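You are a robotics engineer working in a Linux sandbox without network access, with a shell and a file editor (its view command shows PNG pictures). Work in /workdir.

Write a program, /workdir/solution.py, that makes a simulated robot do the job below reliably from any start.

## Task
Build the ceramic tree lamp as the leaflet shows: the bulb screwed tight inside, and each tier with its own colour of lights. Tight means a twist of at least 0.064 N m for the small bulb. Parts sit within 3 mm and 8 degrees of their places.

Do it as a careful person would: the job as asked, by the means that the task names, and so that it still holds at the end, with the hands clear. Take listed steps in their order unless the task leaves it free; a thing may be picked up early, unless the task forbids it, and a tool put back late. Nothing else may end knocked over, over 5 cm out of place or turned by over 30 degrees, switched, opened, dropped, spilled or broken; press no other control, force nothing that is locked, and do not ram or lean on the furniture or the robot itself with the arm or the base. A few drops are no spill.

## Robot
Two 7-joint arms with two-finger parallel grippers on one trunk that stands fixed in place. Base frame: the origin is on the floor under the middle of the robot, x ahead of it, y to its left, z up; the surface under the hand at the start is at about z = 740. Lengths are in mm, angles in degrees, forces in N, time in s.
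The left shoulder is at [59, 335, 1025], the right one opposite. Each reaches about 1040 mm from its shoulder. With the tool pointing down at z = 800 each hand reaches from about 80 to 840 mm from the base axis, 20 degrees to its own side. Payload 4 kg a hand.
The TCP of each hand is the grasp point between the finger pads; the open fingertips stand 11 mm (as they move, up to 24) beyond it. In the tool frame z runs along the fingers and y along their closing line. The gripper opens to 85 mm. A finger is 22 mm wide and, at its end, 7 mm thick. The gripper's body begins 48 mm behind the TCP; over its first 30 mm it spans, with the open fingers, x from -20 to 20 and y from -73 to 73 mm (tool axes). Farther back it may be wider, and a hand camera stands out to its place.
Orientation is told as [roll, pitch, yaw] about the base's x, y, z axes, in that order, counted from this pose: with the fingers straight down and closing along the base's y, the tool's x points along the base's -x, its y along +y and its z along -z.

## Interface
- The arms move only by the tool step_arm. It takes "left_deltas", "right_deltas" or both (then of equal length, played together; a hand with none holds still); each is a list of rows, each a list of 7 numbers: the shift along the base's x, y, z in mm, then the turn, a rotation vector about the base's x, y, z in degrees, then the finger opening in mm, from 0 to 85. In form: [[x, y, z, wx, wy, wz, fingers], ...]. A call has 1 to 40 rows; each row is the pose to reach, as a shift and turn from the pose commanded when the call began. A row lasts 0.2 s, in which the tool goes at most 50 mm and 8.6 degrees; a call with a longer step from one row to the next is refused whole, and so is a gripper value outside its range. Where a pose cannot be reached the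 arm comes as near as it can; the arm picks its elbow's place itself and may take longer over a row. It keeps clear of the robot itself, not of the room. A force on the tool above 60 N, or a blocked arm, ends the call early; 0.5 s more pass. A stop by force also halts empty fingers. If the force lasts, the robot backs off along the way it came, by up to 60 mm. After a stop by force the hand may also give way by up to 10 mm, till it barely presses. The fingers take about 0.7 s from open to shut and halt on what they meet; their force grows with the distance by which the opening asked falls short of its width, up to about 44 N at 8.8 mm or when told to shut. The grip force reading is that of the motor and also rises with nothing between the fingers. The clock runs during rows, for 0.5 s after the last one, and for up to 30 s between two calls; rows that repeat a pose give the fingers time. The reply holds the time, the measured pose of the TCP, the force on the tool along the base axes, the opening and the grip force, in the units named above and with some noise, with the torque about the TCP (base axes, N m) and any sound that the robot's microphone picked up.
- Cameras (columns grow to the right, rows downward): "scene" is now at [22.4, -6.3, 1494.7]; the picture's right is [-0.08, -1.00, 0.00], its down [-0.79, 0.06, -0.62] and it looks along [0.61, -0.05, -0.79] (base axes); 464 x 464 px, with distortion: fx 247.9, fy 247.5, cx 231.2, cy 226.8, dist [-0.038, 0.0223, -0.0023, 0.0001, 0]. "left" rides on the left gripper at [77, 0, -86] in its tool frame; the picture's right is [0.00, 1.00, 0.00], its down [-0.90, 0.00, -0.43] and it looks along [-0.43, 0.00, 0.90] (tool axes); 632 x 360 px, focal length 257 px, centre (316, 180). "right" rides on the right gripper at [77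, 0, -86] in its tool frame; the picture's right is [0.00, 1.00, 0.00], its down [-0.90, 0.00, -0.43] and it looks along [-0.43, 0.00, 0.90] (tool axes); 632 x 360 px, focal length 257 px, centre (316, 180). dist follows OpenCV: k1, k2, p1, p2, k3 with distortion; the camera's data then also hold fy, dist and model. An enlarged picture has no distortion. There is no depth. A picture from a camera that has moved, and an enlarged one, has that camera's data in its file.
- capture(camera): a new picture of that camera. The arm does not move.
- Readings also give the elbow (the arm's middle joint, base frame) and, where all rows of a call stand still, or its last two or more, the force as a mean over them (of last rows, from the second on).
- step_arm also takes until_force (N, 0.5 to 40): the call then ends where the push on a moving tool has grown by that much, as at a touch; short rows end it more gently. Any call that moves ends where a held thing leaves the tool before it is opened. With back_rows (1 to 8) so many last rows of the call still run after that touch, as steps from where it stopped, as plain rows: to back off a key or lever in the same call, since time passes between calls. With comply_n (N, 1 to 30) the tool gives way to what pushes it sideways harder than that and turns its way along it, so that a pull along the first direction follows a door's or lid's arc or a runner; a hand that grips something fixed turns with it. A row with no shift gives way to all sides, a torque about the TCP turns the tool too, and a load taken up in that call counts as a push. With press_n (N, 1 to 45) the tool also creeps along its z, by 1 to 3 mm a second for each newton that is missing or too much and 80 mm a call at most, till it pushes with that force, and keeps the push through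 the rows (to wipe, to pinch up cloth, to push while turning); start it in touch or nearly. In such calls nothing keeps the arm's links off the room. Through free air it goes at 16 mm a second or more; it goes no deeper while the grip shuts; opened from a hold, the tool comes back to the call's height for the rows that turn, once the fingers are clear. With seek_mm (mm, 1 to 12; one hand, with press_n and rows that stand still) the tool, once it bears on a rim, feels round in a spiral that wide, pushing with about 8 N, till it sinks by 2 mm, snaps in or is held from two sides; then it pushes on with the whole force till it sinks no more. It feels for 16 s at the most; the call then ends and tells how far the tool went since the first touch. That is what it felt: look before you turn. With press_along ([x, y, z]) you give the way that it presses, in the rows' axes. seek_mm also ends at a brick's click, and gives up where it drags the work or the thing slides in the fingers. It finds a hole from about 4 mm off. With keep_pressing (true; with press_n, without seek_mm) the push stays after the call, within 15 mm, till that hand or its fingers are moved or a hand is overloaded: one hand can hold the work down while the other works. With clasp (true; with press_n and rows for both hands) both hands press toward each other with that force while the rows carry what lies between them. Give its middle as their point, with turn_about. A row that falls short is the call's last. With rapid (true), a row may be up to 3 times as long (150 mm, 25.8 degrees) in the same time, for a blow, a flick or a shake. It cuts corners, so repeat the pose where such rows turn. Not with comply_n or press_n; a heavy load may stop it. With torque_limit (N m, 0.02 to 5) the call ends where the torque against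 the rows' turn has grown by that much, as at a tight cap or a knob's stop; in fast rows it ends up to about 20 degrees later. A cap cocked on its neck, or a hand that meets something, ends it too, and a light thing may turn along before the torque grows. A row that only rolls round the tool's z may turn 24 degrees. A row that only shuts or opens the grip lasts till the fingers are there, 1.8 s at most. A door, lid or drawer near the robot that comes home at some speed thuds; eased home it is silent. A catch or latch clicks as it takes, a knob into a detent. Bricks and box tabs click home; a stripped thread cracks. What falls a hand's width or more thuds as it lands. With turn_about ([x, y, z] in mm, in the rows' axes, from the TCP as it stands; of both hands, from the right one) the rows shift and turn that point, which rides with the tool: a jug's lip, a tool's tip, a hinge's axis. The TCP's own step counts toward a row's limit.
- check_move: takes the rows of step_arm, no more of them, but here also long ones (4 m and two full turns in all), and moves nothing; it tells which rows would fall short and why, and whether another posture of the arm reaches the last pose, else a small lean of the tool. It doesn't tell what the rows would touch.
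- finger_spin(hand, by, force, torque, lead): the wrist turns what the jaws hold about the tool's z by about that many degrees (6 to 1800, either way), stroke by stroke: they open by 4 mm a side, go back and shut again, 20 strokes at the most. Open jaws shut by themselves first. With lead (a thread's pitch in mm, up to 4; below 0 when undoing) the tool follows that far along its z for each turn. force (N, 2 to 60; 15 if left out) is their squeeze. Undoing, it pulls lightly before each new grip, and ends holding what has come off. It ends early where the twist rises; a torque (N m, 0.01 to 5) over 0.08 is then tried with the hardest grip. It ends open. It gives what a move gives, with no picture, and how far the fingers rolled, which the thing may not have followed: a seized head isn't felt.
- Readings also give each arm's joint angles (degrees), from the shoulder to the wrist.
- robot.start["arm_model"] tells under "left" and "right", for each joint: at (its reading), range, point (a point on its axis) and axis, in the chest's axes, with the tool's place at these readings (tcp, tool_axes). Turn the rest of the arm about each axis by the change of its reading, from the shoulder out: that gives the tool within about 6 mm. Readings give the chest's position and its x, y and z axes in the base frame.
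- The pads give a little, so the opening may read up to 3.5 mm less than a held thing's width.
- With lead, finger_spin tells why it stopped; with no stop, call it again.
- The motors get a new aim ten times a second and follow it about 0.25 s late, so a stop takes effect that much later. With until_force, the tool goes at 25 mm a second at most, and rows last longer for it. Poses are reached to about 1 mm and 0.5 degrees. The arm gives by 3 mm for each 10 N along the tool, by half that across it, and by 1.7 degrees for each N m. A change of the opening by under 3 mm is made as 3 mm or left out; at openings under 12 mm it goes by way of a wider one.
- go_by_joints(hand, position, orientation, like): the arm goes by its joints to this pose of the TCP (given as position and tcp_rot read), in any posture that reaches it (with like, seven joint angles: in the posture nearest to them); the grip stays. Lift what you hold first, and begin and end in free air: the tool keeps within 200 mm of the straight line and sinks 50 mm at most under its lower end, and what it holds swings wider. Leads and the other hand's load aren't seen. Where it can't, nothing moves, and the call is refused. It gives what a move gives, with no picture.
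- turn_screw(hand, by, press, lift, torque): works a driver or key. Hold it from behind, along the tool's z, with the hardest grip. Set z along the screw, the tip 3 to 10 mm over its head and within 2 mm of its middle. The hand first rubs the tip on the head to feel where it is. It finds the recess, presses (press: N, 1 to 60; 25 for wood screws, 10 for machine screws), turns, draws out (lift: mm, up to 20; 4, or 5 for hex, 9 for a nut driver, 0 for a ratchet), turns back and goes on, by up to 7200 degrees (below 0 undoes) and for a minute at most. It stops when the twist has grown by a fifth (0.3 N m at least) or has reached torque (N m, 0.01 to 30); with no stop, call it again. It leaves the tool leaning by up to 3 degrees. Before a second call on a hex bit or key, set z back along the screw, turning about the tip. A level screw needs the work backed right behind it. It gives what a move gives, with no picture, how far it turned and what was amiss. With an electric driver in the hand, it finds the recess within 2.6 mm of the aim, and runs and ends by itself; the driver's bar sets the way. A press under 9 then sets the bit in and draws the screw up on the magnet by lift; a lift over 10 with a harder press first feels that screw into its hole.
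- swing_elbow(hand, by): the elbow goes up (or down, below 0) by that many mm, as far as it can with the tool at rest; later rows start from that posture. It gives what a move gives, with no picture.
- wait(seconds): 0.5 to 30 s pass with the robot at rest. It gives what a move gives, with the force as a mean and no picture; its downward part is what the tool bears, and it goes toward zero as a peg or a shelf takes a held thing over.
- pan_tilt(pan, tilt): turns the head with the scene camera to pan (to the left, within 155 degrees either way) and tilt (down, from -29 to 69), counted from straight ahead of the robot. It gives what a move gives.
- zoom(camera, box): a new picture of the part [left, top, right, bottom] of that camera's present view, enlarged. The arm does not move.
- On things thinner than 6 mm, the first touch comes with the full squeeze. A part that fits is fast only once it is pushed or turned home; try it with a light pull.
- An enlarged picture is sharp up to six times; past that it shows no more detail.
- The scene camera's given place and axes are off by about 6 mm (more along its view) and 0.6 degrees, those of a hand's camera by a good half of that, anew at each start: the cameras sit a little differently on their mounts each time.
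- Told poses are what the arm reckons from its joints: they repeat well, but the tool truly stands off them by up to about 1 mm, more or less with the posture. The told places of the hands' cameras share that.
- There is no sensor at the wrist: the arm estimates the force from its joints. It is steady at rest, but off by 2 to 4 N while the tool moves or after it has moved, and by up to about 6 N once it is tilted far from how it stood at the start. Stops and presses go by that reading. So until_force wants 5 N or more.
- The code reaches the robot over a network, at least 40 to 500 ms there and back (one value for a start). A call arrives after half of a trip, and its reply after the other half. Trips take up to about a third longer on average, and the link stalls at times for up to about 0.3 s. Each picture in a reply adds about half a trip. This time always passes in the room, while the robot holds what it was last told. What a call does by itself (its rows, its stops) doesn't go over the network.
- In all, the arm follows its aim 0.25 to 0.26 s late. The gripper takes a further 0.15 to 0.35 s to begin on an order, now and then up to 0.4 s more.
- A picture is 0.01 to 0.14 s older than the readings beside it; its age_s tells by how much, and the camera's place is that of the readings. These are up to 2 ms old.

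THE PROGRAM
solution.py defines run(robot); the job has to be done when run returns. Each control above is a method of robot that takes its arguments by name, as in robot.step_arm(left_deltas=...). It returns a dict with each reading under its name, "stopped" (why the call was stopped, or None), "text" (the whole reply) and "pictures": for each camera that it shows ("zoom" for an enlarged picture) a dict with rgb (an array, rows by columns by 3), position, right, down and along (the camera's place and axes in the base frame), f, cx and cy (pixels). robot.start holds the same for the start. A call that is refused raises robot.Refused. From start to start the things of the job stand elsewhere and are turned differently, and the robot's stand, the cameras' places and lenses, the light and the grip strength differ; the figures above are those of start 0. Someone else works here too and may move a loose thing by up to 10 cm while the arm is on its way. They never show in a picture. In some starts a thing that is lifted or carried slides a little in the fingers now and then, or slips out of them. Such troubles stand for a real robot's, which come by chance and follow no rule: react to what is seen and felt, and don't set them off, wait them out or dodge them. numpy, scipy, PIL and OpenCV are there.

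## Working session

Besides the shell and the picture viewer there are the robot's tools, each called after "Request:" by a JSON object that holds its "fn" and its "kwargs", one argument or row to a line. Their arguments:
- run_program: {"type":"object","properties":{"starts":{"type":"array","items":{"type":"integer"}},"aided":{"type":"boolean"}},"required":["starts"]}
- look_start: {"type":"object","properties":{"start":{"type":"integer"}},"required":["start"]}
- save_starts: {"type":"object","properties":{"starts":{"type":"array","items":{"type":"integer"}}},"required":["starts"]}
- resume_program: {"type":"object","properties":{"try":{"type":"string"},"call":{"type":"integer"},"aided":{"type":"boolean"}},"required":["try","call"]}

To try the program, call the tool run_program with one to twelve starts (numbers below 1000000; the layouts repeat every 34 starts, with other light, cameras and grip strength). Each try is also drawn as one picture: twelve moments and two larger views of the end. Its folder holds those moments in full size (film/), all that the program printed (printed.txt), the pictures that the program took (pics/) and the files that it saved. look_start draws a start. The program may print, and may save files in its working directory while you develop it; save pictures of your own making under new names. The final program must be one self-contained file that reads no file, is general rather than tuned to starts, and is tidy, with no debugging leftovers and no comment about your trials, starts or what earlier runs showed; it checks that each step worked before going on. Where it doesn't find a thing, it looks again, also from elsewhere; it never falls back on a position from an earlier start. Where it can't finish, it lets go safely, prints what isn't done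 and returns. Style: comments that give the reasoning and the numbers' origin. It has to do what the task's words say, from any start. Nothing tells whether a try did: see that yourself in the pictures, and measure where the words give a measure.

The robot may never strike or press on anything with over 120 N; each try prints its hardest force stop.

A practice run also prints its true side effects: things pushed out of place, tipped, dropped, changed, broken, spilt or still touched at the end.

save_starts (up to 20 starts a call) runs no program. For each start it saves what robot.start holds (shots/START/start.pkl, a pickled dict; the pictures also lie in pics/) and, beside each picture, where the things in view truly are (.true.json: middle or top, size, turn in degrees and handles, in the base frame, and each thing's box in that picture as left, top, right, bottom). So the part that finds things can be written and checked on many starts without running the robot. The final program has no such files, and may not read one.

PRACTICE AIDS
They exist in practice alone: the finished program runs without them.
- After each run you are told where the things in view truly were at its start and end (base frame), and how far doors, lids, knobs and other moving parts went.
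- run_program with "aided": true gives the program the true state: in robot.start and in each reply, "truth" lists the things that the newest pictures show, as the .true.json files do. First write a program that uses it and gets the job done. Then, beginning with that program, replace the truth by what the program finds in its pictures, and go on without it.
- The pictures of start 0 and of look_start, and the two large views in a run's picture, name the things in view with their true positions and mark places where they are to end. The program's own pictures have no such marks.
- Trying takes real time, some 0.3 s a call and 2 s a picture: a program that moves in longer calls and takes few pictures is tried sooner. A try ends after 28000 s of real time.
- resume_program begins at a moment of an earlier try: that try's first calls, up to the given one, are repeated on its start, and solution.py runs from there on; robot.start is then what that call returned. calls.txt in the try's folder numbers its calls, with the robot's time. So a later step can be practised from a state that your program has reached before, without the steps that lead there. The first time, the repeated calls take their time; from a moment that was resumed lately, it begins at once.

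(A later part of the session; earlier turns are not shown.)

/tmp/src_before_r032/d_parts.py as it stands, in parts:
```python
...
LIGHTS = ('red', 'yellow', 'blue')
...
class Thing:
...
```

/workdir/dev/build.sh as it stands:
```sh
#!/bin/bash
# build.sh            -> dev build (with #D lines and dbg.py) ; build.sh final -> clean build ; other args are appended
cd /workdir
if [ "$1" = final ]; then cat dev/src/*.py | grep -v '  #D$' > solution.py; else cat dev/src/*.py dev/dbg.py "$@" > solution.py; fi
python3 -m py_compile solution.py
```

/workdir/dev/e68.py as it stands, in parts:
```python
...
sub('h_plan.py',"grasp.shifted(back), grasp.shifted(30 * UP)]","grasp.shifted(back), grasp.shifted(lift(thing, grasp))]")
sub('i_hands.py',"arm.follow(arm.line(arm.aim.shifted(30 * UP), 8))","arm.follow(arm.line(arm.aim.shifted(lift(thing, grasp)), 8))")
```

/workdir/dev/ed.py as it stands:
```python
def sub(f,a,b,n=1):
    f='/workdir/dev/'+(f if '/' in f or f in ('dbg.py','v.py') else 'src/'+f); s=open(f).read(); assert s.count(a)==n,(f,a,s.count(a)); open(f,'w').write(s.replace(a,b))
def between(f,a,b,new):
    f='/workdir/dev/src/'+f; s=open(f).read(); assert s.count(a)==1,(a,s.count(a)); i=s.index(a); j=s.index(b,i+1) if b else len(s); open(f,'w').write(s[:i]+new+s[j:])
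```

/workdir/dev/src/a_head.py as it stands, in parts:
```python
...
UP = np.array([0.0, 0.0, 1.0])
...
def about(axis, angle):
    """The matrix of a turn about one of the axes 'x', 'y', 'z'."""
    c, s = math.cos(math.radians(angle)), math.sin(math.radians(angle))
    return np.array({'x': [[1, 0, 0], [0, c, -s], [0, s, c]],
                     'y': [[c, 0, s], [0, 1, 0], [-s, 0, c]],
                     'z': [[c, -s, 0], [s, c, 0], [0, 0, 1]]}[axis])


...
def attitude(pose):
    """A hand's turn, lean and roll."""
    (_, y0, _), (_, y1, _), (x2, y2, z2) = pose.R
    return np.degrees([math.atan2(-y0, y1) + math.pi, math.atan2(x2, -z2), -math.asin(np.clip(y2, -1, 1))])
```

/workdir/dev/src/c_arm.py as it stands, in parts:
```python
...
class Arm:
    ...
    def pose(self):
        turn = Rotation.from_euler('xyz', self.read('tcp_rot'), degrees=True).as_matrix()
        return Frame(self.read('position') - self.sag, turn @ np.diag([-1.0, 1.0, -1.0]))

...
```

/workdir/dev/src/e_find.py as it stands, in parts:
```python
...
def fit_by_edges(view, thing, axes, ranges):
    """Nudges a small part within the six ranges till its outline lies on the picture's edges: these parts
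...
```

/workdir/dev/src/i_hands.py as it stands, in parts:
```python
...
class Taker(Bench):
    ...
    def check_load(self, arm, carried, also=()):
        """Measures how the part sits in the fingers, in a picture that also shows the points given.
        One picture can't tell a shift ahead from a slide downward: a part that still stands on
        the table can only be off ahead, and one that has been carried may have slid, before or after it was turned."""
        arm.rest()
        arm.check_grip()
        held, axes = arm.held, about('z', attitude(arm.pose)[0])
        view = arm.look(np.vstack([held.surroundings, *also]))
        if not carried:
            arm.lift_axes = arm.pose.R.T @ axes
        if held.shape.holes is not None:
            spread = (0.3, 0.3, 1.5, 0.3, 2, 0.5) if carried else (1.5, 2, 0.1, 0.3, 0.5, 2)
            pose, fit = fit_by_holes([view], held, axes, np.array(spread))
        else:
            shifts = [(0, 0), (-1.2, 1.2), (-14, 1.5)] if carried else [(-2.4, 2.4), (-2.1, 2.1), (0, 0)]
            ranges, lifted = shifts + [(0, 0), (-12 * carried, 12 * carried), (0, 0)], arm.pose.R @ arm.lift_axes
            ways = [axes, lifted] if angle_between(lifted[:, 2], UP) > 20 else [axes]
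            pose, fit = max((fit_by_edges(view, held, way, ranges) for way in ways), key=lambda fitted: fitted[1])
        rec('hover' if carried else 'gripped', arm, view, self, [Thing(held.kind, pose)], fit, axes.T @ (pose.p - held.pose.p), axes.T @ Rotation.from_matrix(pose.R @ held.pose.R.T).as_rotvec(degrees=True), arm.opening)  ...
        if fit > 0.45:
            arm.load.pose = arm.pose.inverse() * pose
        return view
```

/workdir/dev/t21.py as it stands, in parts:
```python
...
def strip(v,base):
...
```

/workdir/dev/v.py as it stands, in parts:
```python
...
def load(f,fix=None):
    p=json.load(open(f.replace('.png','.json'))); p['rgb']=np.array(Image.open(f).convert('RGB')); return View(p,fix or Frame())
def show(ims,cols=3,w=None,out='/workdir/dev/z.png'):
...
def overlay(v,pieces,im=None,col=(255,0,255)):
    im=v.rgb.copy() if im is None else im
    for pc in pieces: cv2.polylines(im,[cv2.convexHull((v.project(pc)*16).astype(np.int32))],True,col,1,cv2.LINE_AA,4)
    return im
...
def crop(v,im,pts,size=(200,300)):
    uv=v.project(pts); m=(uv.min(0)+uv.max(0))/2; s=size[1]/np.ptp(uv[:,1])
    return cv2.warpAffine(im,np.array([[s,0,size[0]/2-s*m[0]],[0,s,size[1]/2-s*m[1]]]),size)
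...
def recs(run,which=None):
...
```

```bash
cd /workdir; cut -c1-150 runs/037_start419/log.txt; cat dev/dig.sh; cat dev/ends.py
```

```text
  912 == step tip after call 456
  912 take tip left 0.03 [45.2 0.0 -0.0] [371.9 565.2 795.6] 18.00 16.00
  916   #0 wide
  916   #1 close (0.78 True) [1.8 0.2 0.0] 9.83
  924   #2 gripped 1 [-0.1 0.7 0.0] [-0.0 -0.0 -0.0] 18.10
  926 put tip [467.4 267.8 912.0] [32.1 -0.1 0.0]
  931   #3 hover 1 [0.0 -0.3 -0.0] [0.0 -0.0 0.0] 18.10
  937   feel [0.0 0.0 0.0] 0.00 stopped in row 10 (left hand): 8.08 [-0.6 0.5 1.6] 18.10
  941   feel [0.0 0.0 0.0] 5.00 stopped in row 7 (left hand):  8.68 [-1.9 0.4 1.5] 18.10
  947   feel [0.0 0.0 0.0] -5.00 stopped in row 16 (left hand): -0.02 [-1.2 0.0 -0.2] 18.10
  954   #4 seated 1 [-0.7 0.2 0.0] 0.02 [-0.7 0.2 0.0] -0.60
  954 == step star after call 483
  954 take star left 0.19 [260.7 0.0 -0.0] [327.3 93.8 797.7] 12.00 16.00
  962   #5 wide
  962   #6 close (0.89 True) [-0.8 -1.2 0.0] 8.67
  970   #7 gripped 0.64 [-0.2 -0.7 0.0] [0.0 0.0 0.0] 11.80
  972 put star [466.7 268.0 943.0] [257.0 0.2 -0.3]
  977   #8 hover 0.73 [0.0 -0.1 -0.4] [0.0 0.0 0.0] 11.80
  977   #9 mouth [-0.1 -0.4 0.0]
  984   feel [0.0 0.0 0.0] 0.00 stopped in row 19 (left hand): -0.63 [-0.9 -0.4 1.5] 11.80
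  989   #10 placed 0.91 0.69 [-1.0 0.4 0.0] [-1.0 0.7 0.0]
 1000 straighten left [-33.7 26.8 63.4 96.3 -16.3 90.9 25.2] [-77.0 18.3 -0.9 94.7 0.5 87.2 0.3]
 1000   #11 end ()
The lamp is built.
 1000 END real 385.20 cpu 2.68
#!/bin/bash
for d in /workdir/runs/$1_start*; do echo "== ${d##*start}: $(grep -h -e Trying -e Given -e built -e 'make room' -e 'pull out' -e nudged -e HEARD -e REACH -e ' STOP' -e switch $d/log.txt | sed 's/Trying again: //; s/  */ /g' | cut -c1-70 | uniq | head -14 | tr '\n' '|')"; done
# end pictures: the lamp cut out of the program's last overview
from v import *
import os
ims=[]
for d in sorted(glob.glob(f'/workdir/runs/{sys.argv[1]}_start*')):
    fs=sorted(glob.glob(d+'/pics/*.png'),key=lambda f:int(os.path.basename(f).split('_')[0]))
    i=[k for k,f in enumerate(fs) if f.endswith('scene.png')][-1]
    tiles=[pic(f) for f in fs[i+1:i+10]]
    if len(tiles)<9: print(d,'no overview'); continue
    first,width=tiles[0],len(tiles[0]['rgb']); margin=int(.9*width)
    large=View(dict(first,rgb=np.zeros((width+2*margin,)*2+(3,),np.uint8),cx=first['cx']+margin,cy=first['cy']+margin),white=white_of(pic(fs[2])['rgb']))
    for tile in map(View,tiles[::-1]):
        ratio=large.f/tile.f; cv2.warpAffine(tile.rgb,np.c_[ratio*np.eye(2),large.middle-ratio*tile.middle],tuple(large.size),large.rgb,borderMode=cv2.BORDER_TRANSPARENT)
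    g=max(blobs(cv2.morphologyEx(large.mask('green'),cv2.MORPH_OPEN,np.ones((7,7),np.uint8)),50),key=lambda b:len(b)*np.exp(-norm(b.mean(0)-large.size/2)/300)); p=large.at_height(g.mean(0),830); s=380/300/large.scale(p)*1.15; m=large.project(p+30*UP)
    im=cv2.warpAffine(large.rgb,np.array([[s,0,150-s*m[0]],[0,s,175-s*m[1]]]),(300,370),flags=cv2.INTER_AREA)
    cv2.putText(im,d.split('start')[-1],(4,18),0,.6,(0,0,0),3); cv2.putText(im,d.split('start')[-1],(4,18),0,.6,(255,255,255),1); ims.append(im)
show(ims,6)
```

```bash
cd /workdir; grep -n -B12 -A22 -m1 "Trying" runs/036_start410/log.txt | cut -c1-140; cd dev; cat > t83.py <<'E'
from v import *
ims=[]
for v in recs('036_start410',[83,84,86,87,89,90]):
    t=v.things[0] if v.things else Thing(v.load.kind,v.hand*v.load.pose)
    c=crop(v,overlay(v,t.pieces),np.vstack([t.surroundings,t.pose.p-25*UP]),(330,380)); cv2.putText(c,str(v.n)+v.tag,(4,16),0,.6,(255,255,255),2); ims.append(c)
show(ims,3)
E
python3 t83.py
```

```text
137-  819   #79 hover 3 [0.1 -0.5 -0.3] [-0.1 -0.1 -0.0] 20.00
138-  828   feel [0.0 0.0 0.0] stopped in row 19 (right hand) -0.16 [1.2 -0.3 1.1] 20.00
139-  835   #80 seated 4 [0.3 0.1 -0.1] 0.09 [0.3 0.1 0.0] 0.08
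140-  835 == step blue after call 369
141-  835 take blue light right 1.02 [15.0 0.0 -0.0] [427.5 -246.2 778.2] 12.40 16.00
142-  844   #81 wide
143-  844   #82 close (0.87 False) [0.1 0.1 0.0] 0.00
144-  853   #83 gripped 0.75 [0.3 -0.6 0.0] [0.0 0.0 0.0] 12.40
145-  855 put blue light [663.2 -211.0 877.2] [45.0 0.0 -0.0]
146-  861   #84 hover 0.49 [-1.3 -1.1 -2.6] [0.0 4.0 0.0] 12.70
147-  861   #85 mouth [0.1 0.0 0.0]
148-  872   #86 deep stopped in row 5 (right hand): the force on the tool changed by as much as was asked; the commanded pose now lies on th
149:Trying again: the blue light does not go home.
150-  872 TROUBLE ([660.8 -212.4 928.3] 12.70)
151-  874 == step blue after call 389
152-  874 put blue light [663.2 -211.0 877.2] [45.0 4.0 -0.0]
153-  878   #87 hover 0.52 [-0.0 0.6 -0.8] [0.0 0.0 0.0] 12.70
154-  878   #88 mouth [0.4 -0.3 0.0]
155-  888   #89 deep stopped in row 5 (right hand): the force on the tool changed by as much as was asked; the commanded pose now lies on th
156-Trying again: the blue light does not go home.
157-  888 TROUBLE ([661.1 -211.8 928.6] 12.70)
158-  890 put blue light [528.4 -116.8 747.0] [45.1 4.0 -0.0]
159-  896   #90 hover 0.52 [-0.2 -0.5 1.5] [-0.0 0.5 0.0] 12.70
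160-  896   #91 mouth [-1.2 0.2 0.0]
161-  902   feel [0.0 0.0 0.0] stopped in row 10 (right hand) 8.07 [1.3 -0.8 1.2] 12.40
162-  907   feel [1.7 0.0 0.0] stopped in row 8 (right hand): 7.87 [0.8 -0.5 0.9] 12.40
163-  912   feel [-1.7 0.0 0.0] stopped in row 7 (right hand): 7.97 [0.8 -1.0 0.3] 12.40
164-  917   feel [0.9 1.5 0.0] stopped in row 7 (right hand): 8.07 [0.1 -1.0 0.3] 12.40
165-  922   feel [-0.9 -1.5 0.0] stopped in row 8 (right hand): 7.67 [0.5 -0.5 0.1] 12.40
166-  927   feel [-0.8 1.5 0.0] stopped in row 7 (right hand): 8.07 [0.6 -0.6 -1.0] 12.40
167-  932   feel [0.8 -1.5 0.0] stopped in row 8 (right hand): 7.67 [1.4 -0.6 -0.4] 12.40
168-  936   feel [3.4 0.0 0.0] stopped in row 6 (right hand): 7.87 [0.8 -0.4 -0.5] 12.40
169-  941   feel [2.8 2.0 0.0] stopped in row 7 (right hand): 7.97 [1.2 -0.5 0.4] 12.40
170-  946   feel [1.1 3.2 0.0] stopped in row 7 (right hand): 7.67 [2.1 0.2 0.5] 12.40
171-  951   feel [-1.1 3.2 0.0] stopped in row 7 (right hand): 7.77 [1.7 -0.3 0.2] 12.40
```

View /workdir/dev/z.png

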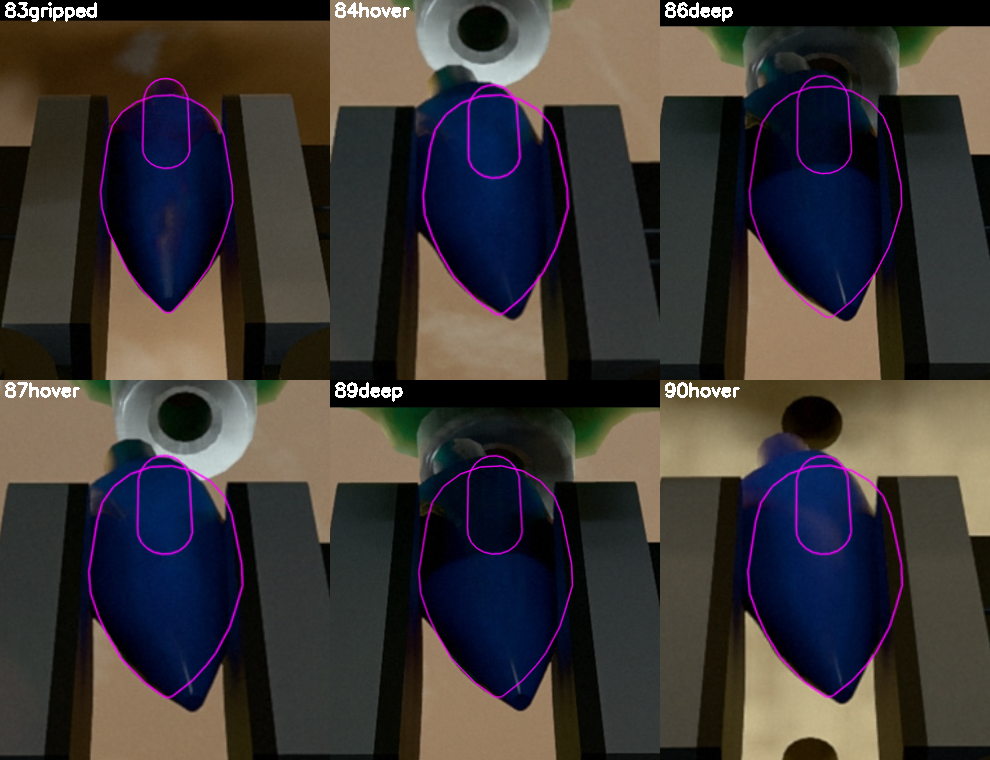

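```bash
cd /workdir/dev; cat > t86.py <<'E'
from v import *
import os,time
ims=[];N=0;fits=[]
for run in sorted(os.listdir('/workdir/runs')):
    if not os.path.exists(f'/workdir/runs/{run}/recs.pkl') or run<'027': continue
    D=pickle.load(open(f'/workdir/runs/{run}/recs.pkl','rb'))
    R=[d for d in D['recs'] if d['tag']=='hover' and d['load'] and d['load'][0] in LIGHTS]
    N+=len(R)
    def f(d):
        i=d['info']
        return float(i.strip('(').split()[0]) if isinstance(i,str) else i[0]
    fits+=[f(d) for d in R]
    ns=[d['n'] for d in R if f(d)<0.58]
    for v in recs(run,ns) if ns else ():
        held=Thing(v.load.kind,v.hand*v.load.pose); axes=about('z',attitude(v.hand)[0]); t0=time.time()
        pose,fit=fit_by_edges(v,held,axes,[(0,0),(-1.2,1.2),(-14,1.5),(-16,16),(-12,12),(0,0)])
        x=axes.T@Rotation.from_matrix(pose.R@held.pose.R.T).as_rotvec(degrees=True)
        print(run[:3],run[9:],v.n,str(v.info)[:62],'|',round(fit,2),axes.T@(pose.p-held.pose.p),x,round(time.time()-t0,1))
print(N,np.percentile(fits,[1,5,10,25,50]))
E
python3 t86.py | cut -c1-170 | tail -50
```

```text
027 353 30 (0.52 [0.0 -0.3 -0.9] [0.0 0.0 0.0] 12.40) | 0.73 [ 0.33 -1.44 -0.24] [-3. -1.  0.] 0.6
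027 357 81 (0.43 [-0.0 -1.1 -0.1] [0.0 0.0 0.0] 12.20) | 0.75 [-0.33  1.15  1.31] [5.5 1.  0. ] 0.5
028 358 102 (0.55 [0.0 -0.1 -0.1] [0.0 0.0 0.0] 12.30) | 0.74 [ 0.17  0.96 -0.34] [ 2.  -0.5  0. ] 0.6
028 359 113 (0.30 [-0.0 -1.0 1.6] [0.0 0.0 0.0] 12.90) | 0.74 [ 0.   -1.22  1.17] [-8. -0.  0.] 0.8
028 364 98 (0.57 [-0.7 0.9 -1.5] [-0.0 2.0 -0.0] 12.40) | 0.68 [-0.    1.2  -0.48] [2.5 0.  0. ] 0.6
029 341 106 (0.49 [-0.3 0.4 -0.3] [-0.0 1.0 0.0] 12.30) | 0.63 [0.17 0.9  0.49] [ 2.5 -0.5 -0. ] 0.5
029 342 104 (0.50 [-0.0 -0.3 -1.4] [0.0 0.0 0.0] 12.80) | 0.67 [ 0.    0.89 -1.47] [ 2. -0.  0.] 0.6
029 362 108 (0.46 [0.0 -0.2 -0.7] [0.0 0.0 0.0] 11.60) | 0.73 [-0.    0.03 -0.39] [3.5 0.  0. ] 0.9
030 377 85 (0.54 [-0.2 -0.0 0.6] [0.0 0.5 -0.0] 12.80) | 0.75 [ 0.17 -2.23  0.07] [-4.  -0.5  0. ] 0.5
031 386 76 (0.51 [-0.0 0.2 0.2] [0.0 0.0 0.0] 12.40) | 0.5 [-0.    0.23  0.18] [0. 0. 0.] 0.5
031 390 60 (0.51 [-0.0 0.1 -0.0] [0.0 0.0 0.0] 12.40) | 0.51 [-0.    0.07  0.34] [ 0.  -0.5 -0. ] 0.8
031 390 88 (0.52 [0.0 0.0 0.0] [0.0 0.0 0.0] 12.40) | 0.67 [ 0.   -1.11 -0.12] [-2. -0. -0.] 0.5
031 392 82 (0.55 [0.0 0.3 0.3] [-0.0 -0.5 0.0] 12.90) | 0.55 [0.   0.3  0.34] [-0.  -0.5  0. ] 0.9
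031 392 91 (0.55 [-2.2 1.0 0.1] [-0.0 6.5 0.0] 12.30) | 0.75 [ 0.17 -2.57 -0.55] [-8.  -0.5  0. ] 0.6
032 398 57 (0.57 [-0.0 0.3 -0.0] [0.0 0.0 0.0] 12.40) | 0.78 [ 0.    1.65 -0.11] [2.5 0.  0. ] 0.5
032 399 67 (0.32 [0.0 -0.7 -5.1] [0.0 0.0 0.0] 12.70) | 0.8 [ 0.17 -2.58 -0.82] [-8.5 -0.5 -0. ] 0.7
032 400 84 (0.52 [-0.0 -1.0 -1.8] [0.0 0.0 0.0] 12.30) | 0.53 [-0.   -0.97 -1.85] [0. 0. 0.] 0.4
032 404 23 (0.51 [-0.3 1.4 -0.7] [0.0 1.0 0.0] 12.30) | 0.69 [-0.    0.6   0.05] [-2.5 -0.  -0. ] 0.6
032 409 72 (0.55 [-0.8 -1.3 0.3] [0.0 2.5 -0.0] 11.20) | 0.67 [-0.5   0.3  -0.11] [2.5 1.5 0. ] 0.4
032 409 103 (0.50 [0.0 0.0 0.0] [0.0 0.0 0.0] 12.70) | 0.7 [-0.    0.89  0.11] [2. 0. 0.] 0.6
034 387 3 (0.38 [-0.0 -1.4 1.5] [0.0 0.0 0.0] 12.50) | 0.38 [-0.   -1.35  1.53] [0. 0. 0.] 1.1
034 387 64 (0.48 [-0.0 -0.1 -0.0] [0.0 0.0 0.0] 12.50) | 0.64 [ 0.17 -0.57  0.26] [-1.5 -0.5  0. ] 0.6
035 396 3 (0.12 [0.0 1.1 -7.5] [0.0 0.0 0.0] 12.00) | 0.12 [ 0.    1.05 -7.4 ] [0. 0. 0.] 1.0
035 396 7 (0.44 [-0.0 0.5 1.5] [0.0 0.0 0.0] 12.70) | 0.44 [-0.    0.53  1.53] [0. 0. 0.] 0.9
036 410 84 (0.49 [-1.3 -1.1 -2.6] [0.0 4.0 0.0] 12.70) | 0.84 [ 0.5   2.87 -3.83] [ 8.  -1.5 -0. ] 0.6
036 410 87 (0.52 [-0.0 0.6 -0.8] [0.0 0.0 0.0] 12.70) | 0.53 [-0.    0.62 -0.57] [ 0.5 -0.   0. ] 0.6
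036 410 90 (0.52 [-0.2 -0.5 1.5] [-0.0 0.5 0.0] 12.70) | 0.61 [0.   0.83 0.87] [ 2.5 -0.  -0. ] 0.6
036 413 102 (0.55 [0.0 0.0 -2.5] [0.0 0.0 0.0] 11.50) | 0.71 [ 0.17 -0.27 -2.37] [-1.5 -0.5  0. ] 0.5
036 413 114 (0.45 [-0.2 -0.3 0.3] [-0.0 0.5 0.0] 12.00) | 0.63 [-0.    1.91  0.06] [ 3.5 -0.  -0. ] 0.6
036 415 103 (0.57 [-0.5 0.0 -1.3] [0.0 1.5 -0.0] 12.00) | 0.71 [-0.   -0.44 -0.72] [-2. -0.  0.] 0.7
894 [0.49 0.62 0.68 0.72 0.78]
```

```bash
cd /workdir/dev; cat > e73.py <<'E'
from ed import *
sub('i_hands.py','''            ranges, lifted = shifts + [(0, 0), (-12 * carried, 12 * carried), (0, 0)], arm.pose.R @ arm.lift_axes
''','''            ahead = 12 * carried
            aside = ahead * (held.kind in LIGHTS)       # a light tapers, so it can also lean towards a pad
            ranges, lifted = shifts + [(-aside, aside), (-ahead, ahead), (0, 0)], arm.pose.R @ arm.lift_axes
''')
E
python3 e73.py; cat > t87.py <<'E'
from v import *
import os,time
out=[]
for run in sorted(os.listdir('/workdir/runs')):
    if not os.path.exists(f'/workdir/runs/{run}/recs.pkl') or run[:3] not in sys.argv[1:]: continue
    D=pickle.load(open(f'/workdir/runs/{run}/recs.pkl','rb'))
    ns=[d['n'] for d in D['recs'] if d['tag']=='hover' and d['load'] and d['load'][0] in LIGHTS]
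    for v in recs(run,ns) if ns else ():
        held=Thing(v.load.kind,v.hand*v.load.pose); axes=about('z',attitude(v.hand)[0])
        p0,f0=fit_by_edges(v,held,axes,[(0,0),(-1.2,1.2),(-14,1.5),(0,0),(-12,12),(0,0)])
        pose,fit=fit_by_edges(v,held,axes,[(0,0),(-1.2,1.2),(-14,1.5),(-12,12),(-12,12),(0,0)])
        x=axes.T@Rotation.from_matrix(pose.R@held.pose.R.T).as_rotvec(degrees=True)
        out.append((x[0],f0,fit,*(axes.T@(pose.p-p0.p))))
        if abs(x[0])>1.2: print(run[9:],v.n,np.array(out[-1]))
out=np.array(out); print(len(out),np.percentile(np.abs(out[:,0]),[50,75,90,97]),np.percentile(out[:,2],[1,5,25,50]))
E
python3 t87.py 036 | tail -30
```

```text
410 84 [ 8.    0.5   0.84  1.99  3.99 -1.44]
410 90 [ 2.5   0.53  0.61  0.17  1.35 -0.59]
411 77 [ 2.    0.6   0.72  0.5   1.04 -0.75]
411 103 [-1.5   0.69  0.77 -0.   -0.72  0.08]
413 102 [-1.5   0.56  0.71  0.17 -0.27  0.23]
413 114 [ 3.5   0.45  0.63  0.17  2.21 -0.19]
415 103 [-2.    0.57  0.71  0.5  -0.44  0.6 ]
153 [0.   0.5  0.5  1.72] [0.62 0.67 0.73 0.79]
```

```bash
cd /workdir; dev/build.sh
```

```text
(no output)
```

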